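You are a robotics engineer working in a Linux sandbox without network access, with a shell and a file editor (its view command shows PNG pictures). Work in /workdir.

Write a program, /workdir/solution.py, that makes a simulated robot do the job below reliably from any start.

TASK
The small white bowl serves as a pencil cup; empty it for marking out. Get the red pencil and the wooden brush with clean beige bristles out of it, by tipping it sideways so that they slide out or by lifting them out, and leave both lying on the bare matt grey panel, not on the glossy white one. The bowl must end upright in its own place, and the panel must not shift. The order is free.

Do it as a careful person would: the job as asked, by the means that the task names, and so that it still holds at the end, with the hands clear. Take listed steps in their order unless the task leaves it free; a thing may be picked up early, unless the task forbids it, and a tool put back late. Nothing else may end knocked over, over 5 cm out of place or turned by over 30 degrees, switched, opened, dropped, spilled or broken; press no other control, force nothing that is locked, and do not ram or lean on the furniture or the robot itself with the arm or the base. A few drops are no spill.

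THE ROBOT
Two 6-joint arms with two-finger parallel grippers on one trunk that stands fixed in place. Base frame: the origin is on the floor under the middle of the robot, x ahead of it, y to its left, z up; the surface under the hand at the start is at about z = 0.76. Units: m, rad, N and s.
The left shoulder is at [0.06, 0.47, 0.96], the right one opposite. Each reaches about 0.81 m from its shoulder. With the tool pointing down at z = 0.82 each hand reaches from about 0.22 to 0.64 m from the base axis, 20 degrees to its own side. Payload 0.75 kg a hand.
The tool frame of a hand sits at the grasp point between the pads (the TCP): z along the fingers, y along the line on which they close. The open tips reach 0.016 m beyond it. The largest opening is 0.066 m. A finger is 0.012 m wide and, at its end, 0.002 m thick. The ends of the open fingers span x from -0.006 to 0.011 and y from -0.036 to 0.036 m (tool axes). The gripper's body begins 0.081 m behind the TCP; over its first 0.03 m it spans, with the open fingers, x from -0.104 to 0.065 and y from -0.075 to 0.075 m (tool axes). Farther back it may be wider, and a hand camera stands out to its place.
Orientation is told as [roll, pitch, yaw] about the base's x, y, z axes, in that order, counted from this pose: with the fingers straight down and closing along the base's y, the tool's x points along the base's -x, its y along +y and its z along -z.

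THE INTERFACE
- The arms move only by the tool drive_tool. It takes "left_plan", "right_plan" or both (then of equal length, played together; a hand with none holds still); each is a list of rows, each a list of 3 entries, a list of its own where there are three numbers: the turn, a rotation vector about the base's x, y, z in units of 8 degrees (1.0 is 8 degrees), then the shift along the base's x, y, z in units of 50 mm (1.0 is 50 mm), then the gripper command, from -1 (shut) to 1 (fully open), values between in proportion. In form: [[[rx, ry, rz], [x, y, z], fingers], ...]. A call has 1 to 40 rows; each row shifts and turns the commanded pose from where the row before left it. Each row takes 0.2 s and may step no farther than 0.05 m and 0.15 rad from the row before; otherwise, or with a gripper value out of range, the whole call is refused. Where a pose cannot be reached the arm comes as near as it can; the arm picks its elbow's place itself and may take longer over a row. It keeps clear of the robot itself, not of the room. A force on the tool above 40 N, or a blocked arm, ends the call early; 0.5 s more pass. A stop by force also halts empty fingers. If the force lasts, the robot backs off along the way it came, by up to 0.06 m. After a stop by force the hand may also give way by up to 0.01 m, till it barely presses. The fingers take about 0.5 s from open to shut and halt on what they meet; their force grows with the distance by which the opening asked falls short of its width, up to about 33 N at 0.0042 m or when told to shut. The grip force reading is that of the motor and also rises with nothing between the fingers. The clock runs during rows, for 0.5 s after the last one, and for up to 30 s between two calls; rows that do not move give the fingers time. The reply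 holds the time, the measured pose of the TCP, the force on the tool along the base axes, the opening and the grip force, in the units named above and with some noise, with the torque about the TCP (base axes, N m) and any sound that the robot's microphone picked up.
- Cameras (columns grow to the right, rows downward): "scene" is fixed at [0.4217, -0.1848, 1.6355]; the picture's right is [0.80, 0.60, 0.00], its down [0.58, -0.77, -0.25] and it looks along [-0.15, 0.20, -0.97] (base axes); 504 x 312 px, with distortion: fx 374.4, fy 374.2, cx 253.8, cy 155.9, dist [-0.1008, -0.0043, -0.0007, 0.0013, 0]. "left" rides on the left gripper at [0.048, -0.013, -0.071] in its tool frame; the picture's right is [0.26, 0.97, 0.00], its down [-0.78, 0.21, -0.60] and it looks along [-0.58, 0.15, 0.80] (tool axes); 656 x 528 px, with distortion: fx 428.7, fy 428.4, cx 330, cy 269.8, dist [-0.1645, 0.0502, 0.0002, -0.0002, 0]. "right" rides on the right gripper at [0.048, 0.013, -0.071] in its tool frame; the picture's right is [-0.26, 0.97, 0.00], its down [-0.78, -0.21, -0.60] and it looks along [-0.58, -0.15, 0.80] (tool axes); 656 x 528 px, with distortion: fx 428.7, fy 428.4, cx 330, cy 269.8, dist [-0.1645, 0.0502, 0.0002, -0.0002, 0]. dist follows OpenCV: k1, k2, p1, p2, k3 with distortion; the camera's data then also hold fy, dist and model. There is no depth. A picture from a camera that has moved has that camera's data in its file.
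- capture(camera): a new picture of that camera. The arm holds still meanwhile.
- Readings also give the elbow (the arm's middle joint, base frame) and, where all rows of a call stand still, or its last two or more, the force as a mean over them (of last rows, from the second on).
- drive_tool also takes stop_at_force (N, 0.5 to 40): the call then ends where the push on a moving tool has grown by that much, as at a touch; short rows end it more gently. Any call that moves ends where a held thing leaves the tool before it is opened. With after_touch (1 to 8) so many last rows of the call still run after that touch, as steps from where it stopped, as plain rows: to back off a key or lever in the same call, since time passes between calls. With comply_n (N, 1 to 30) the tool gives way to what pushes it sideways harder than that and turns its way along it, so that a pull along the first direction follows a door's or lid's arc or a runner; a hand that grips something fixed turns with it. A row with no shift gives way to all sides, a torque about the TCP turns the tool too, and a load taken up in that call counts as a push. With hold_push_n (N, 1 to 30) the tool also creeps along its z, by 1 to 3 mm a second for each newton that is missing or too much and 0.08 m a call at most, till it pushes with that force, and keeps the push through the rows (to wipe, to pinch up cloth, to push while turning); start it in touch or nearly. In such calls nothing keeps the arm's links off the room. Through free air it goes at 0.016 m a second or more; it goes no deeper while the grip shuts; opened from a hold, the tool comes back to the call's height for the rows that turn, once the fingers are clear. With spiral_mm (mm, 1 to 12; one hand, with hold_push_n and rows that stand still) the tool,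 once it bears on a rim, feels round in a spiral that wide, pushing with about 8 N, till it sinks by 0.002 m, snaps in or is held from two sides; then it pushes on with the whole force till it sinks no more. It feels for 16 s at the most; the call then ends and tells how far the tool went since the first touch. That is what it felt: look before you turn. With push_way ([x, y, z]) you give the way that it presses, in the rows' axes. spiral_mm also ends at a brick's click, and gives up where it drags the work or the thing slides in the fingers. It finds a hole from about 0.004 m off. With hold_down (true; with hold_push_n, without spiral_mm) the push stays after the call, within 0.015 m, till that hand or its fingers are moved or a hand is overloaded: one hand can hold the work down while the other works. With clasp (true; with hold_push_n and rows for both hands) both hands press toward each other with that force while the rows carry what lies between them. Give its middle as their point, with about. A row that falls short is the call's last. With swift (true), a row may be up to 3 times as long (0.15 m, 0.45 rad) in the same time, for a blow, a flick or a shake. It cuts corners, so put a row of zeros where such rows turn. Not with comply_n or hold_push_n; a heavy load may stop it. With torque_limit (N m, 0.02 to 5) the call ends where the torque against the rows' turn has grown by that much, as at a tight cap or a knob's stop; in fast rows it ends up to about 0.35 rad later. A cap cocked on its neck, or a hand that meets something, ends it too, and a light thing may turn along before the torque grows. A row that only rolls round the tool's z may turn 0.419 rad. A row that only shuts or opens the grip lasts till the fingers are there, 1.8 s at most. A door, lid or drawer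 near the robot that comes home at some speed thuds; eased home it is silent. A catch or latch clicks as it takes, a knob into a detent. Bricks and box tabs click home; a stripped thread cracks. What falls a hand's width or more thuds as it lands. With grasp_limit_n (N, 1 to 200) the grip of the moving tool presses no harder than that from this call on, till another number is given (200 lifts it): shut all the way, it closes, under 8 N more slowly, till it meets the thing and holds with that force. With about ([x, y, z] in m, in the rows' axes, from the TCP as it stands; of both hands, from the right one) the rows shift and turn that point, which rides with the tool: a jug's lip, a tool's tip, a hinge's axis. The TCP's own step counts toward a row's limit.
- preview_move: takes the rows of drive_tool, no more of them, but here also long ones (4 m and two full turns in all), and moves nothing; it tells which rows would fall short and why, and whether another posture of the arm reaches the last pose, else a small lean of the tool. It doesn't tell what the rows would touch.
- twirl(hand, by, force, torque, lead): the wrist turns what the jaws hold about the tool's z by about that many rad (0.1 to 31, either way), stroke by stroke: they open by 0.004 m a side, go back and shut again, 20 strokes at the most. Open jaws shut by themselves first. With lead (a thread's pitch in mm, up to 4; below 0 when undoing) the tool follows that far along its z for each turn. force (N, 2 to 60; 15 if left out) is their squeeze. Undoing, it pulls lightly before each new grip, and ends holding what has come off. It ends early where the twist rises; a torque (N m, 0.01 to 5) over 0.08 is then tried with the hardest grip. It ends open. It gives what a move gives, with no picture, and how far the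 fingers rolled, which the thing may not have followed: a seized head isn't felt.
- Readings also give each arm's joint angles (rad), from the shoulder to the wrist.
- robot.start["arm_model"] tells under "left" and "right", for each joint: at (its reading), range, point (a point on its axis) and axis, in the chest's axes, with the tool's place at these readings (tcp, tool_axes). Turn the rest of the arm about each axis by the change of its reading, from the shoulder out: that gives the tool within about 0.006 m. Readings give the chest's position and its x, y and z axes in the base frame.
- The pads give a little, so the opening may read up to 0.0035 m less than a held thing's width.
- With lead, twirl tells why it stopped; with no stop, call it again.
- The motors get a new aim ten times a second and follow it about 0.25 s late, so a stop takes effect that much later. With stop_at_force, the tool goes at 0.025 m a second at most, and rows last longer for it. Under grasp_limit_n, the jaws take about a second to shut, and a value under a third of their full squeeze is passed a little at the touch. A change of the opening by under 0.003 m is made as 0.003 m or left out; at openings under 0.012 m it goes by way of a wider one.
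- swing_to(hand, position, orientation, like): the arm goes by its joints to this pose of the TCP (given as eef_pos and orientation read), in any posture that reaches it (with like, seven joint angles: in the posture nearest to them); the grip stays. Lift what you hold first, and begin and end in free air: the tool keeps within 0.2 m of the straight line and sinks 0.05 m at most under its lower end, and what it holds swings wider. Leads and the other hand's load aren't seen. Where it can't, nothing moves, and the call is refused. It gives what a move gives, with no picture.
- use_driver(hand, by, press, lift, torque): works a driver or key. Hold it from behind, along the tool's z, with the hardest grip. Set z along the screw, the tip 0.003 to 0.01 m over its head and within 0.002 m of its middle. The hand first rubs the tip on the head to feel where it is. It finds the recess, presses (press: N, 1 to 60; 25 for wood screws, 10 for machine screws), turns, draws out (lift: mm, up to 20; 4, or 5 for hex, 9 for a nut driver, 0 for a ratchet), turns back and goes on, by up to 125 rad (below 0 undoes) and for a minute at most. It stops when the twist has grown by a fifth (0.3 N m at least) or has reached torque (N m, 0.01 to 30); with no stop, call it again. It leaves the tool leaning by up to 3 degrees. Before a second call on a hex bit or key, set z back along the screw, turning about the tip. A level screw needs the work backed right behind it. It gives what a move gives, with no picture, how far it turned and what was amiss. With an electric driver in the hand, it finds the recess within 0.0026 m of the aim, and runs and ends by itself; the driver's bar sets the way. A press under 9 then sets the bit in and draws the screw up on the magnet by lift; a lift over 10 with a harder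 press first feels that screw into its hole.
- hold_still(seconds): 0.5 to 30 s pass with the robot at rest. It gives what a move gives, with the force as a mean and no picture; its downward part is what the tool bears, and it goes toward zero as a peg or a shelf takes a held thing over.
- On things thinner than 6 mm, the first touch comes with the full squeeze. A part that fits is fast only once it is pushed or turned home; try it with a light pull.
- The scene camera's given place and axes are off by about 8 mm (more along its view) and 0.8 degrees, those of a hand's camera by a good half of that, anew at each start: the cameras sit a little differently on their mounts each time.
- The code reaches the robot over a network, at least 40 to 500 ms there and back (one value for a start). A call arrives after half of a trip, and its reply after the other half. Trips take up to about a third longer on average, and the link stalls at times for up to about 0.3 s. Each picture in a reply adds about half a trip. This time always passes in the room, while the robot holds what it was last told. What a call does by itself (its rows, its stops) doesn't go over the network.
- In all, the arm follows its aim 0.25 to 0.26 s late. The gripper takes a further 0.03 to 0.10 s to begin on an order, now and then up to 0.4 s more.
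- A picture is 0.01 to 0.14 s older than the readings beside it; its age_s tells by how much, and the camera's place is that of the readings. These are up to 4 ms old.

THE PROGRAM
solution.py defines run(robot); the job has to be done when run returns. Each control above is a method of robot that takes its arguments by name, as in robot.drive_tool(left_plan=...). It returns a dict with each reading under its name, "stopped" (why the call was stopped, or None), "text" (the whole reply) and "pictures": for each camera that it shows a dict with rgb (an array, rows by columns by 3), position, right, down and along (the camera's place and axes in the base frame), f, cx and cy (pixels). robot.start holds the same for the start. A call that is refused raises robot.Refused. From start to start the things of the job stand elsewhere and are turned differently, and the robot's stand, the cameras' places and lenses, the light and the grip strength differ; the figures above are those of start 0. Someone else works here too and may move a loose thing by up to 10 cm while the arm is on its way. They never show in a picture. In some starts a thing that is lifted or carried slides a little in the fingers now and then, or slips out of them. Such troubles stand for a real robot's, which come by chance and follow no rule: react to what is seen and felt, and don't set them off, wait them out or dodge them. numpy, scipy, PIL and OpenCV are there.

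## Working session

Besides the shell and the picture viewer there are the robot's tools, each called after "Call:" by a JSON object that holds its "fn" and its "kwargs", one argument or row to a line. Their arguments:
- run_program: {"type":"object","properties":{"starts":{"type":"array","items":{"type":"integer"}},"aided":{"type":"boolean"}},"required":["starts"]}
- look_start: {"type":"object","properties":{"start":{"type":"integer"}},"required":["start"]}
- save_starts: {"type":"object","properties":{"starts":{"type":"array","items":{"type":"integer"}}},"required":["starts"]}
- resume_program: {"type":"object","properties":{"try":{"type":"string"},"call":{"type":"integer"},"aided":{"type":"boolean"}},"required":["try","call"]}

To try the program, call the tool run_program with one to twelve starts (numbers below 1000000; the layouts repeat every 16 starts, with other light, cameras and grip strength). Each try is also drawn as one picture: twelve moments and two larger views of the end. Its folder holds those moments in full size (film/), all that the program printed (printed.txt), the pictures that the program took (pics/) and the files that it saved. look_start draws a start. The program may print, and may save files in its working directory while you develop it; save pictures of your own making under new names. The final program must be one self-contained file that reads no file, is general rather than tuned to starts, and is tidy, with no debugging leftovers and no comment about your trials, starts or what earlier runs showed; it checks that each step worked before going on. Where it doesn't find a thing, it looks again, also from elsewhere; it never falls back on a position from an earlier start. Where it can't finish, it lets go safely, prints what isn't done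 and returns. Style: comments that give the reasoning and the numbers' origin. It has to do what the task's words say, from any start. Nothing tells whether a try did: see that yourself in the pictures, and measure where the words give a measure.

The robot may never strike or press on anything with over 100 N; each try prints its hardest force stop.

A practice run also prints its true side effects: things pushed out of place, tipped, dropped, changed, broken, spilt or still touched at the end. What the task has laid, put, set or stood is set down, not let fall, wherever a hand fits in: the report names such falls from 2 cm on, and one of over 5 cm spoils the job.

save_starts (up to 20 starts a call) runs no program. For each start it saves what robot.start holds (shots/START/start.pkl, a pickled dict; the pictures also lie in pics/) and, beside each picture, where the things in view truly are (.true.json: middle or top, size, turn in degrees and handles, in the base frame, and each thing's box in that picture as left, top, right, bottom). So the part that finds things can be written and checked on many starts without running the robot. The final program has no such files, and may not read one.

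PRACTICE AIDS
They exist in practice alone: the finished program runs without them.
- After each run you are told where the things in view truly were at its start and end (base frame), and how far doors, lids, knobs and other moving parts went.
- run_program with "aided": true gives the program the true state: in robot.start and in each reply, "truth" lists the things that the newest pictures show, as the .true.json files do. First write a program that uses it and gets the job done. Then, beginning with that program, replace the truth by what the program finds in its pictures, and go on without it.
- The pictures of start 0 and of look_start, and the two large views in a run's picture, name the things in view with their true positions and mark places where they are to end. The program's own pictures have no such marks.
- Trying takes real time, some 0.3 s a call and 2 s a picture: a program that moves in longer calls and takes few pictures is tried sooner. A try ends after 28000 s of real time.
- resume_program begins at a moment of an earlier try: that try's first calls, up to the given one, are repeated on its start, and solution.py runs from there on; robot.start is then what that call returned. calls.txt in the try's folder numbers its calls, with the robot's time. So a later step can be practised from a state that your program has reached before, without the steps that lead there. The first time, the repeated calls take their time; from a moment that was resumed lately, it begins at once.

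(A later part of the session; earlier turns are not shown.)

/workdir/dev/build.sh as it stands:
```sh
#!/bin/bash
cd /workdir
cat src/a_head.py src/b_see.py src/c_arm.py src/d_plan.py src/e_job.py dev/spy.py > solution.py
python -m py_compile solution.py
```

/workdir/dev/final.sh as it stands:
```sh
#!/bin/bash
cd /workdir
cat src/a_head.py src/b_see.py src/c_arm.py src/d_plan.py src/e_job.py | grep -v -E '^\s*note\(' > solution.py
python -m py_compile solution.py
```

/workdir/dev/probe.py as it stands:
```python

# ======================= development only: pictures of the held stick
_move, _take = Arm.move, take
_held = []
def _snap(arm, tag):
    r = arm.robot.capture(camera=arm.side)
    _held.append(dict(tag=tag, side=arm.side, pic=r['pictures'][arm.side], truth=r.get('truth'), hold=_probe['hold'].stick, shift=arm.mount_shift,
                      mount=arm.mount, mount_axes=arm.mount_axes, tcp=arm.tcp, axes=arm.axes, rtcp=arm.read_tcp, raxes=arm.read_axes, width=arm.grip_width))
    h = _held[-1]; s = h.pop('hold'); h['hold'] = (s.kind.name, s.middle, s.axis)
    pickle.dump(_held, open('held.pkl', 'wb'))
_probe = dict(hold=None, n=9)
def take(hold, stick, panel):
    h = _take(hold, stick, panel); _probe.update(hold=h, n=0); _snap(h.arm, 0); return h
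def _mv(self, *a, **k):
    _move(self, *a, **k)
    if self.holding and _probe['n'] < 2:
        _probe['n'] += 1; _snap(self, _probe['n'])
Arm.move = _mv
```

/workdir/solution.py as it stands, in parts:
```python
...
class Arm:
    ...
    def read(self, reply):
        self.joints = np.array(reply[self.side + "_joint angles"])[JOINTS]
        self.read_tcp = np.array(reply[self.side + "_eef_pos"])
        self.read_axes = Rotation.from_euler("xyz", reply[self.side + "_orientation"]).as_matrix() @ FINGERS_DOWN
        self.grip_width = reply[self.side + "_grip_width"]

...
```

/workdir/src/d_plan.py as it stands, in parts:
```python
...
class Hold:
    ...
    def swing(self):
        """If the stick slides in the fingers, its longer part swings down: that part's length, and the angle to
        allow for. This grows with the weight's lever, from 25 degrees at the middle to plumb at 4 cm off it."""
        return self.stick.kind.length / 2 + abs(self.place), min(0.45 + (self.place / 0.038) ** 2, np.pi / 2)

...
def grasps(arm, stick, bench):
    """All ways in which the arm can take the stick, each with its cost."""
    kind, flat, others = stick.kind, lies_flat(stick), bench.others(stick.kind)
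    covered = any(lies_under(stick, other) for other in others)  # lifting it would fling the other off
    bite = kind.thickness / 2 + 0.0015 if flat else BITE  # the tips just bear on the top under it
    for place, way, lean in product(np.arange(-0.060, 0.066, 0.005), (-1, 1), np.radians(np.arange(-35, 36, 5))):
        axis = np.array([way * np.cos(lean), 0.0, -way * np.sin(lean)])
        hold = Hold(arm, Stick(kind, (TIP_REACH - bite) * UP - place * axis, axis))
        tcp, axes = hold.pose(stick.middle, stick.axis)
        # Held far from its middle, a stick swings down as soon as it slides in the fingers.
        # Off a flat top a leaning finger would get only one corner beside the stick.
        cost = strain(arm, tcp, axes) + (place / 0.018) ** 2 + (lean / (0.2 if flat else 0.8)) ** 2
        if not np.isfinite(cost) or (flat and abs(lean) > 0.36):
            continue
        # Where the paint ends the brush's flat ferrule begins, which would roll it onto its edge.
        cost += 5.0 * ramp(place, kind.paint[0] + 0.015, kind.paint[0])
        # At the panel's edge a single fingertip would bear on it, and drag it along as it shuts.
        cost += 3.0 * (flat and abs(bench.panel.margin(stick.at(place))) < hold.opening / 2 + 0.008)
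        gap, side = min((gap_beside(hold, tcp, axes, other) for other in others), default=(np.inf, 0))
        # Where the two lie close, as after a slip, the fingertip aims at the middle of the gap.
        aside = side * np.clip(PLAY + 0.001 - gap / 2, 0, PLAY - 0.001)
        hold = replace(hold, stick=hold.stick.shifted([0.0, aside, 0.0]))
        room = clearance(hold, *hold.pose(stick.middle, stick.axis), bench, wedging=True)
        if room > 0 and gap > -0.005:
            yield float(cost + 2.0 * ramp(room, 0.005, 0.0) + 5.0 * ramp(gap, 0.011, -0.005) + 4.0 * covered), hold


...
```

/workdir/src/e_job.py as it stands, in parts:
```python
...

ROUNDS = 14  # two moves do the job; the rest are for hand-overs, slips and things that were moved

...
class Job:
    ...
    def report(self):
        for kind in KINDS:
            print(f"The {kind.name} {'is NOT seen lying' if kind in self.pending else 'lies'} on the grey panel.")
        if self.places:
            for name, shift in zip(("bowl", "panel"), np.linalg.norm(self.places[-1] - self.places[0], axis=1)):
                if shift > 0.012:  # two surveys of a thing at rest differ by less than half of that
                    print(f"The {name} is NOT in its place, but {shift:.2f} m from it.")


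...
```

```bash
cd /workdir && python dev/slides.py 028; python dev/ev.py 028; grep -E "survey|second" runs/028_start12/notes.txt | cut -c1-200; grep -h plan runs/028_start{69,56,7,999999,16}/notes.txt | cut -c1-100
```

```text
028_start7 n=87 pen m16 z772 bru m16 z772 gap45 dpanel 0/0 dbowl 0 | grasp 1/0/0 0/-0/1 -2/1/-0 | w 14.6 6.2 14.8 | rel 1/1/-0 -2/0/0 | misfit 1.6
       25 SETBACK Setback('the left arm stopped: stopped in row 7 (left hand): the held thing left the tool; the commanded pose is now the measured
028_start12 n=87 pen m9 z772 bru m12 z772 gap44 dpanel 0/0 dbowl 1 | grasp -0/0/-0 -0/-1/1 | w 6.0 14.6 | rel 2/1/2 1/-1/2 | misfit 2.9
028_start16 n=64 pen m9 z772 bru m8 z772 gap30 dpanel 0/0 dbowl 0 | grasp 0/-0/1 0/-2/2 | w 14.4 5.2 | rel -0/-0/1 -0/-0/0 | misfit 2.5
028_start56 n=65 pen m13 z772 bru m16 z772 gap47 dpanel 0/1 dbowl 0 | grasp -0/-0/0 -0/1/-1 | w 14.5 6.0 | rel 0/-1/1 1/1/2 | misfit 1.9
028_start69 n=63 pen m14 z772 bru m16 z772 gap40 dpanel 0/-1 dbowl 0 | grasp -0/-1/1 1/0/1 | w 14.5 5.3 | rel -2/0/-2 -0/0/-1 | misfit 2.7
028_start999999 n=64 pen m7 z772 bru m11 z772 gap38 dpanel 0/0 dbowl 0 | grasp -0/1/-0 -0/-1/1 | w 14.4 5.2 | rel 2/-2/7 -0/0/-0 | misfit 2.3
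  5 survey [panel [ 388. -130.] yaw -3.0] [448.  48. 811.] [pen [432.4  87.3 811. ] yaw 91.0 rise 19.3] [bru [458.1  85.8 811. ] yaw 87.1 rise 19.8]
 36 survey [panel [ 388. -114.] yaw -3.0] [448.  66. 811.] [pen [427.  -84.5 768. ] yaw 64.6 rise 0.0] [bru [457.4 102.5 811.1] yaw 86.5 rise 19.8]
 44 second look [panel [ 387.5 -112.3] yaw 0.4] [pen [ 414.4 -112.1  770. ] yaw 69.8 rise -0.1]
 77 survey [panel [ 386. -118.] yaw -3.0] [446.  60. 811.] [pen [425.8 -89.1 768. ] yaw 64.7 rise 0.0] [bru [ 338.1 -117.6  768. ] yaw 86.3 rise 0.0]
 85 second look [panel [ 387.4 -112.2] yaw 0.4] [pen [ 414.4 -111.8  769.6] yaw 69.8 rise 0.2]
  5 plan [left c=2.1 final=True s=43 way=1 lean=-20 -> [bru [444.7 -97.4 772. ] yaw 142.0 rise 0.0]]
 15 plan [left c=2.2 final=True s=58 way=1 lean=-25 -> [bru [ 410.8 -155.5  772. ] yaw 134.7 rise 0.
 35 plan [left c=1.5 final=True s=43 way=1 lean=-20 -> [pen [ 424.2 -113.   771.8] yaw 137.0 rise 0.
 43 plan [left c=1.5 final=True s=48 way=1 lean=-20 -> [pen [ 428.  -112.9  771.8] yaw 135.3 rise 0.
  5 plan [left c=1.0 final=True s=42 way=1 lean=-15 -> [bru [375.4 -92.9 772. ] yaw 83.0 rise 0.0]]
 15 plan [left c=1.3 final=True s=43 way=1 lean=-20 -> [bru [ 372.  -114.5  772. ] yaw 81.2 rise 0.0
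 36 plan [left c=0.9 final=True s=36 way=1 lean=-10 -> [pen [327.1 -89.3 771.8] yaw 83.0 rise 0.0]]
 44 plan [left c=1.0 final=True s=-7 way=1 lean=-20 -> [pen [327.6 -90.  771.8] yaw 81.5 rise 0.0]]
  5 plan [left c=1.3 final=True s=43 way=1 lean=-20 -> [bru [ 349.5 -151.   772. ] yaw 98.0 rise 0.0
 15 plan [left c=1.3 final=True s=43 way=1 lean=-20 -> [bru [ 342.2 -147.6  772. ] yaw 95.9 rise 0.0
 29 plan [left c=1.4 final=True s=38 way=1 lean=-20 -> [pen [ 341.5 -145.   771.8] yaw 98.0 rise 0.0
 37 plan [left c=1.5 final=True s=43 way=1 lean=-20 -> [pen [ 342.  -148.3  771.8] yaw 95.9 rise 0.0
 57 plan [right c=1.4 final=True s=-16 way=-1 lean=10 -> [bru [ 292.6 -138.2  772. ] yaw 98.0 rise 0
 67 plan [right c=1.7 final=True s=-16 way=-1 lean=10 -> [bru [ 296.9 -134.8  772. ] yaw 96.6 rise 0
  5 plan [left c=1.9 final=True s=53 way=1 lean=-25 -> [bru [ 416.6 -150.1  772. ] yaw 111.0 rise 0.
 15 plan [left c=1.7 final=True s=43 way=1 lean=-25 -> [bru [ 399.4 -153.   772. ] yaw 112.5 rise 0.
 36 plan [left c=2.0 final=True s=43 way=1 lean=-25 -> [pen [ 440.7 -121.5  771.8] yaw 106.0 rise 0.
 44 plan [left c=1.9 final=True s=43 way=1 lean=-25 -> [pen [ 440.9 -121.9  771.8] yaw 107.5 rise 0.
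  5 plan [left c=2.6 final=True s=43 way=1 lean=-25 -> [bru [ 352.6 -103.2  772. ] yaw 173.0 rise 0.
 15 plan [left c=2.2 final=True s=38 way=1 lean=-20 -> [bru [344.7 -89.2 772. ] yaw 176.7 rise 0.0]]
 36 plan [left c=3.0 final=True s=54 way=1 lean=-30 -> [pen [ 358.9 -127.2  771.8] yaw 168.0 rise 0.
 44 plan [left c=3.0 final=True s=53 way=1 lean=-25 -> [pen [ 348.6 -123.7  771.8] yaw 166.5 rise 0.
```

```bash
cd /workdir && dev/build.sh && sed -i 's|(place / 0.018) \*\* 2|(place / 0.06) ** 2|' solution.py && cat dev/probe.py >> solution.py && python -m py_compile solution.py; cat dev/fault.py
```

```text
# ======================= development only: own faults, to exercise the recovery
MODES = "@MODES@"
_state = dict(n=0, job=None, bench=None)
_init, _carry, _close = Job.__init__, carry, close_in
def _job_init(self, robot):
    _init(self, robot); _state['job'] = self
    _state['rng'] = np.random.default_rng(int(abs(robot.start['left_eef_pos'][0]) * 1e4) + @SEED@)
    _state['mode'] = _state['rng'].choice(list(MODES)); note('MODE', _state['mode'])
Job.__init__ = _job_init
def close_in(hold, bench, seen):
    _state['bench'] = bench
    return _close(hold, bench, seen)
def carry(hold, spot):
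    _state['n'] += 1; job, rng, mode, arm, bench = _state['job'], _state['rng'], _state['mode'], hold.arm, _state['bench']
    stick = hold.placed(arm.tcp, arm.axes); others = bench.others(stick.kind)
    if mode == 'A' and _state['n'] == 1:
        _carry(hold, spot)
        d = (others[0].middle - stick.middle) * [1, 0, 0]; gap = rng.uniform(0.011, 0.014)
        job.taken = hold, job.taken[1].shifted(d - gap * unit(d))
        raise Setback('fault A')
    if mode == 'B' and _state['n'] == 1:
        share = rng.uniform(0.0, 0.8)
        axis = unit(stick.axis * [1, 1, 0] * (1 - share) + share * spot.axis + 1e-3)
        _carry(hold, Stick(stick.kind, stick.middle + share * (spot.middle - stick.middle), axis))
        arm.grip(0.025); arm.grip(0.0); raise Setback(f'fault B {share:.2f}')
    if mode == 'C' and job.laid and 'done' not in _state:
        _state['done'] = 1
        _carry(hold, Stick(stick.kind, spot.middle + rng.uniform(0.6, 1.1) * (others[0].middle - spot.middle), turn(UP * rng.uniform(-0.35, 0.35)) @ spot.axis))
        arm.grip(0.025); arm.grip(0.0); raise Setback('fault C')
    return _carry(hold, spot)
_carry2, _find = carry, find_stick
def carry(hold, spot):
    if _state['mode'] == 'D' and 'd' not in _state:
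        _state['d'] = 1
        _carry(hold, spot); _state['job'].taken = None
        raise Setback('fault D')
    return _carry2(hold, spot)
def find_stick(picture, kind, bowl, panel):
    if _state['mode'] in 'DE' and picture.tcp is None and kind is PENCIL and _state['mode'] == 'E':
        return None
    return _find(picture, kind, bowl, panel)
```

Call:
{"fn": "run_program", "kwargs": {
  "starts": [69,56,7,999999,16],
  "aided": true
}}

```text
start 69: the program ran to its end; ended at 144 s after 69 calls; force stops 0; side effects: none; picture: runs/029_start69/film.png
truly, at the start (base frame, m): pencil middle [0.485, 0.199, 0.81], turned -90.0 degrees; bare panel top [0.419, -0.128, 0.768], turned -111.0 degrees; paint brush middle [0.51, 0.199, 0.809], turned -93.0 degrees; small bowl middle [0.5, 0.16, 0.786], turned -90.0 degrees; bare panel middle [0.419, -0.128, 0.764], turned -109.0 degrees; unpainted slat middle [0.63, 0.4, 0.764], turned -89.0 degrees; unpainted slat middle [0.636, 0.448, 0.764], turned -90.0 degrees; glue brush middle [0.59, -0.363, 0.764], turned 38.0 degrees
truly, at the end (base frame, m): pencil middle [0.428, -0.109, 0.772], turned -43.0 degrees; bare panel top [0.419, -0.128, 0.768], turned -111.0 degrees; paint brush middle [0.413, -0.153, 0.772], turned -44.0 degrees; veined round pebble middle [0.541, -0.49, 0.767], turned 66.0 degrees; small long pebble middle [0.55, -0.478, 0.766], turned -166.0 degrees; round pebble middle [0.55, -0.506, 0.769], turned -29.0 degrees; speckled round pebble middle [0.55, -0.523, 0.767], turned -142.0 degrees; chipped pebble middle [0.556, -0.49, 0.768], turned 111.0 degrees; small veined round pebble middle [0.549, -0.537, 0.767], turned -80.0 degrees; speckled round pebble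 middle [0.55, -0.555, 0.767], turned 147.0 degrees; small veined angular pebble middle [0.565, -0.48, 0.767], turned 22.0 degrees; round pebble middle [0.545, -0.574, 0.77], turned 125.0 degrees; speckled long pebble middle [0.562, -0.529, 0.766], turned 34.0 degrees; veined angular pebble middle [0.569, -0.514, 0.767], turned 40.0 degrees; speckled round pebble middle [0.565, -0.544, 0.77], turned -163.0 degrees; large angular pebble middle [0.579, -0.491, 0.771], turned -136.0 degrees
The pencil lies on the grey panel.
The brush lies on the grey panel.

start 56: the program ran to its end; ended at 106 s after 70 calls; force stops 0; side effects: none; picture: runs/029_start56/film.png
truly, at the start (base frame, m): pencil middle [0.435, 0.149, 0.81], turned -90.0 degrees; bare panel top [0.352, -0.099, 0.768], turned 150.0 degrees; paint brush middle [0.46, 0.149, 0.809], turned -93.0 degrees; bare panel middle [0.352, -0.099, 0.764], turned 152.0 degrees; small bowl middle [0.45, 0.11, 0.786], turned -90.0 degrees; unpainted slat middle [0.58, 0.35, 0.764], turned -89.0 degrees; unpainted slat middle [0.586, 0.398, 0.764], turned -90.0 degrees; unpainted slat middle [0.58, 0.446, 0.764], turned -87.0 degrees; painted board middle [0.655, -0.064, 0.764], turned -91.0 degrees; red-streaked slat middle [0.682, -0.072, 0.772], turned -92.0 degrees; pink-and-green slat middle [0.682, -0.038, 0.772], turned -90.0 degrees; blue-dabbed slat middle [0.681, -0.105, 0.772], turned -91.0 degrees; red-tipped slat middle [0.677, -0.132, 0.772], turned -92.0 degrees; unpainted slat middle [0.586, 0.494, 0.764], turned -90.0 degrees; red-blotched slat middle [0.682, -0.009, 0.772], turned -88.0 degrees; paper sheet middle [0.65, -0.25, 0.76], its own corners [[0.502, -0.145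, 0.76], [0.502, -0.355, 0.761], [0.798, -0.355, 0.761], [0.799, -0.145, 0.76]], 100% lying open
truly, at the end (base frame, m): pencil middle [0.332, -0.083, 0.772], turned -96.0 degrees; bare panel top [0.352, -0.099, 0.768], turned 151.0 degrees; paint brush middle [0.375, -0.111, 0.772], turned -97.0 degrees; veined round pebble middle [0.491, -0.54, 0.767], turned 66.0 degrees; small long pebble middle [0.5, -0.528, 0.766], turned -166.0 degrees; round pebble middle [0.5, -0.556, 0.769], turned -29.0 degrees; chipped pebble middle [0.506, -0.54, 0.768], turned 111.0 degrees; small veined angular pebble middle [0.515, -0.53, 0.767], turned 22.0 degrees; speckled round pebble middle [0.5, -0.573, 0.767], turned -142.0 degrees; small veined round pebble middle [0.499, -0.587, 0.767], turned -80.0 degrees; large angular pebble middle [0.529, -0.541, 0.771], turned -136.0 degrees; veined angular pebble middle [0.519, -0.564, 0.767], turned 40.0 degrees; speckled long pebble middle [0.512, -0.579, 0.766], turned 34.0 degrees; speckled round pebble middle [0.5, -0.605, 0.767], turned 147.0 degrees; speckled round pebble middle [0.515, -0.594, 0.77], turned -163.0 degrees; round pebble middle [0.495, -0.624, 0.77], turned 125.0 degrees
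The pencil lies on the grey panel.
The brush lies on the grey panel.

start 7: the program ran to its end; ended at 206 s after 118 calls; force stops 0; side effects: none; picture: runs/029_start7/film.png
truly, at the start (base frame, m): pencil middle [0.435, 0.099, 0.81], turned -90.0 degrees; bare panel top [0.321, -0.14, 0.768], turned 166.0 degrees; paint brush middle [0.46, 0.099, 0.809], turned -93.0 degrees; small bowl middle [0.45, 0.06, 0.786], turned -90.0 degrees; bare panel middle [0.321, -0.14, 0.764], turned 168.0 degrees; unpainted slat middle [0.58, 0.3, 0.764], turned -89.0 degrees; unpainted slat middle [0.586, 0.348, 0.764], turned -90.0 degrees; unpainted slat middle [0.58, 0.396, 0.764], turned -87.0 degrees; painted board middle [0.655, -0.114, 0.764], turned -91.0 degrees; red-tipped slat middle [0.677, -0.182, 0.772], turned -92.0 degrees; blue-dabbed slat middle [0.681, -0.155, 0.772], turned -91.0 degrees; paper sheet middle [0.65, -0.3, 0.76], its own corners [[0.501, -0.195, 0.76], [0.501, -0.405, 0.761], [0.798, -0.405, 0.761], [0.798, -0.195, 0.76]], 100% lying open; glued panel middle [0.657, -0.293, 0.764], turned -88.0 degrees; red-streaked slat middle [0.682, -0.122, 0.772], turned -92.0 degrees; unpainted slat middle [0.586, 0.444, 0.764], turned -90.0 degrees; red-blotched slat middle [0.682, -0.059, 0.772], turned -88.0 degrees
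truly, at the end (base frame, m): pencil middle [0.342, -0.149, 0.772], turned -83.0 degrees; bare panel top [0.321, -0.14, 0.768], turned 166.0 degrees; paint brush middle [0.283, -0.137, 0.772], turned -87.0 degrees; veined round pebble middle [0.491, -0.59, 0.767], turned 66.0 degrees; chipped pebble middle [0.506, -0.59, 0.768], turned 111.0 degrees; round pebble middle [0.5, -0.606, 0.769], turned -29.0 degrees; small veined angular pebble middle [0.515, -0.58, 0.767], turned 22.0 degrees; glue brush middle [0.54, -0.463, 0.764], turned 38.0 degrees; speckled round pebble middle [0.499, -0.623, 0.767], turned -142.0 degrees; large angular pebble middle [0.529, -0.591, 0.771], turned -136.0 degrees; small veined round pebble middle [0.499, -0.637, 0.767], turned -80.0 degrees; veined angular pebble middle [0.518, -0.614, 0.767], turned 40.0 degrees; speckled long pebble middle [0.512, -0.629, 0.766], turned 34.0 degrees; speckled round pebble middle [0.515, -0.644, 0.77], turned -163.0 degrees; long pebble middle [0.552, -0.58, 0.767], turned 14.0 degrees; angular pebble middle [0.537, -0.615, 0.769], turned -60.0 degrees
Setback: the left arm stopped: stopped in row 6 (left hand): the held thing left the tool; the commanded pose is now the measured one
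Setback: the right arm stopped: stopped in row 7 (right hand): the held thing left the tool; the commanded pose is now the measured one
The pencil lies on the grey panel.
The brush lies on the grey panel.

start 999999: the program ran to its end; ended at 115 s after 70 calls; force stops 0; side effects: none; picture: runs/029_start999999/film.png
truly, at the start (base frame, m): pencil middle [0.435, 0.149, 0.81], turned -90.0 degrees; bare panel top [0.415, -0.138, 0.768], turned 33.0 degrees; paint brush middle [0.46, 0.149, 0.809], turned -93.0 degrees; bare panel middle [0.415, -0.138, 0.764], turned 35.0 degrees; small bowl middle [0.45, 0.11, 0.786], turned -90.0 degrees; unpainted slat middle [0.58, 0.35, 0.764], turned -89.0 degrees; unpainted slat middle [0.586, 0.398, 0.764], turned -90.0 degrees; painted board middle [0.655, -0.064, 0.764], turned -91.0 degrees; red-tipped slat middle [0.677, -0.132, 0.772], turned -92.0 degrees; unpainted slat middle [0.58, 0.446, 0.764], turned -87.0 degrees; paper sheet middle [0.65, -0.25, 0.76], its own corners [[0.501, -0.145, 0.76], [0.501, -0.355, 0.761], [0.798, -0.355, 0.761], [0.798, -0.145, 0.76]], 100% lying open; glued panel middle [0.657, -0.243, 0.764], turned -88.0 degrees; blue-dabbed slat middle [0.681, -0.105, 0.772], turned -91.0 degrees; red-streaked slat middle [0.682, -0.072, 0.772], turned -92.0 degrees; pink-and-green slat middle [0.682, -0.039, 0.772], turned -90.0 degrees; glue brush middle [0.54, -0.413, 0.764], turned 38.0 degrees
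truly, at the end (base frame, m): pencil middle [0.436, -0.118, 0.772], turned -75.0 degrees; bare panel top [0.415, -0.138, 0.768], turned 33.0 degrees; paint brush middle [0.395, -0.151, 0.772], turned -76.0 degrees; veined round pebble middle [0.491, -0.54, 0.767], turned 66.0 degrees; small long pebble middle [0.5, -0.528, 0.766], turned -166.0 degrees; round pebble middle [0.5, -0.556, 0.769], turned -29.0 degrees; chipped pebble middle [0.506, -0.54, 0.768], turned 111.0 degrees; small veined angular pebble middle [0.515, -0.53, 0.767], turned 22.0 degrees; speckled round pebble middle [0.499, -0.573, 0.767], turned -142.0 degrees; small veined round pebble middle [0.499, -0.587, 0.767], turned -80.0 degrees; large angular pebble middle [0.529, -0.541, 0.771], turned -136.0 degrees; veined angular pebble middle [0.518, -0.564, 0.767], turned 40.0 degrees; speckled long pebble middle [0.512, -0.579, 0.766], turned 34.0 degrees; speckled round pebble middle [0.5, -0.605, 0.767], turned 147.0 degrees; speckled round pebble middle [0.515, -0.594, 0.77], turned -163.0 degrees; round pebble middle [0.495, -0.624, 0.77], turned 125.0 degrees
The pencil lies on the grey panel.
The brush lies on the grey panel.

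start 16: the program ran to its end; ended at 121 s after 69 calls; force stops 0; side effects: none; picture: runs/029_start16/film.png
truly, at the start (base frame, m): pencil middle [0.435, 0.149, 0.81], turned -90.0 degrees; bare panel top [0.348, -0.121, 0.768], turned -72.0 degrees; paint brush middle [0.46, 0.149, 0.809], turned -93.0 degrees; bare panel middle [0.348, -0.121, 0.764], turned -70.0 degrees; small bowl middle [0.45, 0.11, 0.786], turned -90.0 degrees; painted board middle [0.655, -0.064, 0.764], turned -91.0 degrees; red-streaked slat middle [0.682, -0.072, 0.772], turned -92.0 degrees; pink-and-green slat middle [0.682, -0.039, 0.772], turned -90.0 degrees; blue-dabbed slat middle [0.681, -0.105, 0.772], turned -91.0 degrees; red-tipped slat middle [0.677, -0.132, 0.772], turned -92.0 degrees; red-blotched slat middle [0.682, -0.009, 0.772], turned -88.0 degrees; unpainted slat middle [0.58, 0.35, 0.764], turned -89.0 degrees; paper sheet middle [0.65, -0.25, 0.76], its own corners [[0.501, -0.145, 0.76], [0.501, -0.355, 0.761], [0.798, -0.355, 0.761], [0.798, -0.145, 0.76]], 100% lying open; glued panel middle [0.657, -0.243, 0.764], turned -88.0 degrees; unpainted slat middle [0.586, 0.398, 0.764], turned -90.0 degrees
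truly, at the end (base frame, m): pencil middle [0.341, -0.129, 0.772], turned -12.0 degrees; bare panel top [0.348, -0.121, 0.768], turned -72.0 degrees; paint brush middle [0.336, -0.096, 0.772], turned -6.0 degrees; veined round pebble middle [0.491, -0.54, 0.767], turned 66.0 degrees; small long pebble middle [0.5, -0.528, 0.766], turned -166.0 degrees; round pebble middle [0.5, -0.556, 0.769], turned -29.0 degrees; chipped pebble middle [0.506, -0.54, 0.768], turned 111.0 degrees; small veined angular pebble middle [0.515, -0.53, 0.767], turned 22.0 degrees; speckled round pebble middle [0.499, -0.573, 0.767], turned -142.0 degrees; small veined round pebble middle [0.499, -0.587, 0.767], turned -80.0 degrees; large angular pebble middle [0.529, -0.541, 0.771], turned -136.0 degrees; veined angular pebble middle [0.518, -0.564, 0.767], turned 40.0 degrees; speckled long pebble middle [0.512, -0.579, 0.766], turned 34.0 degrees; speckled round pebble middle [0.5, -0.605, 0.767], turned 147.0 degrees; speckled round pebble middle [0.515, -0.594, 0.77], turned -163.0 degrees; round pebble middle [0.495, -0.624, 0.77], turned 125.0 degrees
The pencil lies on the grey panel.
The brush lies on the grey panel.
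```

```bash
cd /workdir && python dev/slides.py 029; python dev/ev.py 029; grep -E "plan|STOP|grip" runs/029_start7/notes.txt | cut -c1-130; echo; grep -E "plan" runs/026_start{69,56,7}/notes.txt | cut -c1-120 | awk 'NR<=2 || /start56/ || /start7/' | head -14
```

```text
029_start69 paint -51,26,-22 foot18 | 1,4,-3 f63  8,13,-15 f173  7,14,-14 f30  6,12,-13 f7  6,11,-13 f7  4,8,-9 f7
029_start7 penci -37,16,-18 foot19 | 8,22,-22 f21  9,23,-26 f129  8,21,-23 f5  3,15,-12 f4  1,10,-6 f5  1,10,-4 f6
029_start7 paint 16,-1,-25 foot7 | 2,24,14 f61  1,21,-34 f50  1,13,-15 f7  2,10,-10 f7  1,8,-4 f7  1,8,-3 f7  1,8,-4 f13
029_start7 n=118 pen m12 z772 bru m10 z772 gap52 dpanel 0/0 dbowl 1 | grasp 2/0/1 2/-0/1 0/1/-0 0/-0/2 | w 14.6 6.0 16.4 14.4 | rel 0/1/-0 -0/-0/2 | misfit 1.8
       26 SETBACK Setback('the left arm stopped: stopped in row 6 (left hand): the held thing left the tool; the commanded pose is now the measured
       82 SETBACK Setback('the right arm stopped: stopped in row 7 (right hand): the held thing left the tool; the commanded pose is now the measur
029_start16 n=69 pen m12 z772 bru m13 z772 gap23 dpanel 0/0 dbowl 0 | grasp -0/-0/-0 -0/-0/1 | w 14.4 5.6 | rel -0/1/0 -1/-1/-0 | misfit 2.8
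029_start56 n=70 pen m12 z772 bru m18 z772 gap45 dpanel 0/1 dbowl 0 | grasp 0/-0/0 -0/-0/-0 | w 14.5 5.5 | rel -0/1/-2 1/2/1 | misfit 2.0
029_start69 n=69 pen m14 z772 bru m16 z772 gap41 dpanel 0/0 dbowl 0 | grasp -1/-1/1 -0/0/0 | w 14.5 6.0 | rel -1/-1/-0 -1/1/-4 | misfit 2.8
029_start999999 n=70 pen m8 z772 bru m17 z772 gap47 dpanel 0/0 dbowl 0 | grasp -1/1/1 1/-2/2 | w 14.4 5.2 | rel 1/0/1 1/-0/-0 | misfit 2.6
  5 plan [left c=1.3 final=True s=43 way=1 lean=-20 -> [bru [ 349.5 -151.   772. ] yaw 98.0 rise 0.0]]
 15 plan [left c=1.3 final=True s=43 way=1 lean=-20 -> [bru [ 342.2 -147.7  772. ] yaw 95.9 rise 0.0]]
 24 grip 0.0146
 26 STOPPED stopped in row 6 (left hand): the held thing left the tool; the commanded pose is now the measured one time: 43.2 | le
 30 plan [left c=1.4 final=True s=43 way=1 lean=-20 -> [pen [ 341.5 -147.   771.8] yaw 98.0 rise 0.0]]
 38 plan [left c=1.5 final=True s=43 way=1 lean=-20 -> [pen [ 342.2 -148.   771.8] yaw 95.9 rise 0.0]]
 47 grip 0.0060
 61 plan [right c=1.5 final=True s=-16 way=-1 lean=10 -> [bru [ 292.6 -136.2  772. ] yaw 98.0 rise 0.0]]
 71 plan [right c=4.5 final=True s=-26 way=-1 lean=5 -> [bru [ 297.  -134.3  772. ] yaw 96.6 rise 0.0]]
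 80 grip 0.0164
 82 STOPPED stopped in row 7 (right hand): the held thing left the tool; the commanded pose is now the measured one time: 139.9 | 
 86 plan [left c=1.7 final=True s=51 way=1 lean=-10 -> [bru [ 296.6 -134.2  772. ] yaw 98.0 rise 0.0]]
 94 plan [left c=1.8 final=True s=-12 way=1 lean=-25 -> [bru [ 284.6 -133.3  772. ] yaw 90.9 rise 0.0]]
103 grip 0.0144

runs/026_start69/notes.txt:  5 plan [left c=2.1 final=True s=43 way=1 lean=-20 -> [bru [444.7 -97.4 772. ] yaw 142.0 ris
runs/026_start69/notes.txt: 15 plan [left c=2.1 final=True s=58 way=1 lean=-25 -> [bru [ 411.  -155.2  772. ] yaw 134.7 
runs/026_start56/notes.txt:  5 plan [left c=1.0 final=True s=42 way=1 lean=-15 -> [bru [375.4 -92.9 772. ] yaw 83.0 rise
runs/026_start56/notes.txt: 15 plan [left c=1.3 final=True s=43 way=1 lean=-20 -> [bru [ 373.  -114.4  772. ] yaw 81.7 r
runs/026_start56/notes.txt: 49 plan [right c=6.1 final=True s=-2 way=1 lean=-20 -> [pen [ 642.  -246.5  771.8] yaw -113.
runs/026_start56/notes.txt: 59 plan [right c=7.6 final=True s=48 way=-1 lean=-25 -> [bru [ 687.7 -263.7  772. ] yaw -116
runs/026_start56/notes.txt: 78 plan [right c=0.3 final=True s=5 way=1 lean=-0 -> [pen [ 343.8 -265.8  771.8] yaw -155.0 
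runs/026_start56/notes.txt: 86 plan [right c=0.4 final=True s=15 way=1 lean=-0 -> [pen [ 264.1 -209.9  771.8] yaw -117.5
runs/026_start56/notes.txt:109 plan [right c=1.1 final=True s=20 way=1 lean=-0 -> [bru [ 296.1 -246.1  772. ] yaw -115.0
runs/026_start56/notes.txt:117 plan [right c=1.4 final=True s=21 way=1 lean=-5 -> [bru [ 302.1 -246.5  772. ] yaw -117.5
runs/026_start7/notes.txt:  5 plan [left c=1.3 final=True s=43 way=1 lean=-20 -> [bru [ 349.5 -151.   772. ] yaw 98.0 ri
runs/026_start7/notes.txt: 15 plan [left c=1.3 final=True s=43 way=1 lean=-20 -> [bru [ 342.1 -147.7  772. ] yaw 95.8 ri
runs/026_start7/notes.txt: 38 plan [left c=1.0 final=True s=37 way=1 lean=-15 -> [pen [ 290.6 -136.2  771.8] yaw 98.0 ri
runs/026_start7/notes.txt: 46 plan [left c=1.0 final=True s=42 way=1 lean=-15 -> [pen [ 292.1 -135.6  771.8] yaw 95.9 ri
```

```bash
cd /workdir && python - <<'E'
def sub(p, a, b):
    s=open(p).read(); assert s.count(a)==1, (p,a,s.count(a)); open(p,'w').write(s.replace(a,b))
sub('src/d_plan.py','from 25 degrees at the middle','from 35 degrees at the middle')
sub('src/d_plan.py','min(0.45 + (self.place / 0.038) ** 2, np.pi / 2)','min(0.6 + (self.place / 0.04) ** 2, np.pi / 2)')
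sub('src/e_job.py','# two surveys of a thing at rest differ by less than half of that','# six cells of the survey\'s maps, well beyond their noise')
sub('src/e_job.py','ROUNDS = 14 ','ROUNDS = 20 ')
E
dev/final.sh && awk 'length>120{print FILENAME": "FNR}' solution.py; grep -n -E "note\(|truth|pickle|open\(" solution.py; python -m pyflakes solution.py 2>/dev/null; sed -n '/^def carry/,/^class Job/p;/    def second_look/,/    def choose/p;/    def run(self)/,$p' solution.py; cp solution.py dev/final_v2.py
```

```text
605:    def sink_and_open(self):
1247:                arm.sink_and_open()
def carry(hold, spot):
    """Up till the stick is out of the bowl, then level and over to above the spot. It goes so high that the
    stick clears the rim by a centimetre even if it swings in the fingers and sinks by as much again.
    An end that hung into the bowl would drag that along unfelt."""
    arm = hold.arm
    stick = hold.placed(arm.tcp, arm.axes)
    lift = UP * max(RIM_Z + 0.015 - stick.line(2)[:, 2].min(), 0.0)
    lift += 0.025 * stick.axis[2] * stick.axis  # its lower end draws back from the bowl's wall
    arm.move((arm.within_reach(arm.tcp + lift, arm.axes), arm.axes), pace=0.012, fine=True)
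    length, angle = hold.swing
    height = RIM_Z + 0.02 + length * np.sin(angle)
    poses = [hold.pose(np.r_[place.middle[:2], height], unit(place.axis * [1, 1, 0])) for place in (stick, spot)]
    arm.move(*[(arm.within_reach(tcp, axes), axes) for tcp, axes in poses], pace=0.018)
    if not arm.holding:
        raise Setback(f"the {stick.kind.name} has slipped out")


def lay(hold, spot, floor):
    """Sets the stick down. The fingertips stay 4 mm over the floor, or they might drag the panel."""
    arm = hold.arm
    tcp, axes = hold.pose(spot.middle, spot.axis)
    tips = tcp + gripper_points(0.01)[0] @ axes.T
    tcp = tcp + UP * max(floor + 0.004 - tips[:, 2].min(), 0.0)
    # The hand comes down on an arc about the longer end's place. If the stick has swung, that end
    # lands first and stays put while the stick turns level, so it does not shove the panel.
    (length, angle), toward = hold.swing, -np.sign(hold.place) * spot.axis
    arc = [tcp + length * (np.sin(a) * UP + (1 - np.cos(a)) * toward) for a in np.arange(0.3, angle + 0.15, 0.3)]
    arm.move(*[(arm.within_reach(point, axes), axes) for point in arc[::-1]], pace=0.015)
    arm.approach(tcp, axes, -UP, (0.015, 0.005, 0.0))
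    if not arm.holding:
        raise Setback(f"the {spot.kind.name} has slipped out")
    ease_off(arm, tcp)
    arm.grip(hold.opening)
    arm.move((arm.within_reach(arm.tcp - 0.03 * axes[:, 2], axes), axes), pace=0.01, fine=True)


class Job:
    def second_look(self, bench, kind):
        """The bench with a stick on the panel measured from close by, if the nearer hand can do that."""
        arm = min(self.arms, key=lambda arm: np.linalg.norm(bench.panel.middle - arm.shoulder))
        yaw = wrap(np.arctan2(*bench.sticks[kind].axis[1::-1]), np.pi)
        with suppress(Setback):
            bench, _ = inspect_sticks(arm, inspect_panel(arm, bench, yaw), kind, yaw)
        self.park()
        return bench

    def take_stock(self):
        """Surveys the bench. A stick is done if it was set down by hand and is now seen
        on the panel, and not across the other."""
        bench = self.survey()
        for kind, stick in bench.sticks.items():
            # Glare can hide half of the paint from afar, and then a stick only seems to jut over the edge.
            if kind in self.laid and bench.panel.margin(stick.middle) > 0 and not lies_on(stick, bench.panel):
                bench = self.second_look(bench, kind)
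        done = [kind for kind, stick in bench.sticks.items()
                if kind in self.laid and lies_on(stick, bench.panel)
                and all(stick_distance(stick.line(50), other).min() > 0 for other in bench.others(kind))]
        self.pending = [kind for kind in KINDS if kind not in done]
        return bench

    def choose(self, bench, kinds, arms):
    def run(self):
        for _ in range(ROUNDS):
            try:
                self.let_go()
                self.round()
            except self.troubles as trouble:
                print("Setback:", trouble)
            if not self.pending:
                break
        else:
            with suppress(*self.troubles):
                self.let_go()
                self.take_stock()
        self.report()

    def report(self):
        for kind in KINDS:
            print(f"The {kind.name} {'is NOT seen lying' if kind in self.pending else 'lies'} on the grey panel.")
        if self.places:
            for name, shift in zip(("bowl", "panel"), np.linalg.norm(self.places[-1] - self.places[0], axis=1)):
                if shift > 0.012:  # six cells of the survey's maps, well beyond their noise
                    print(f"The {name} is NOT in its place, but {shift:.2f} m from it.")


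def run(robot):
    Job(robot).run()
```

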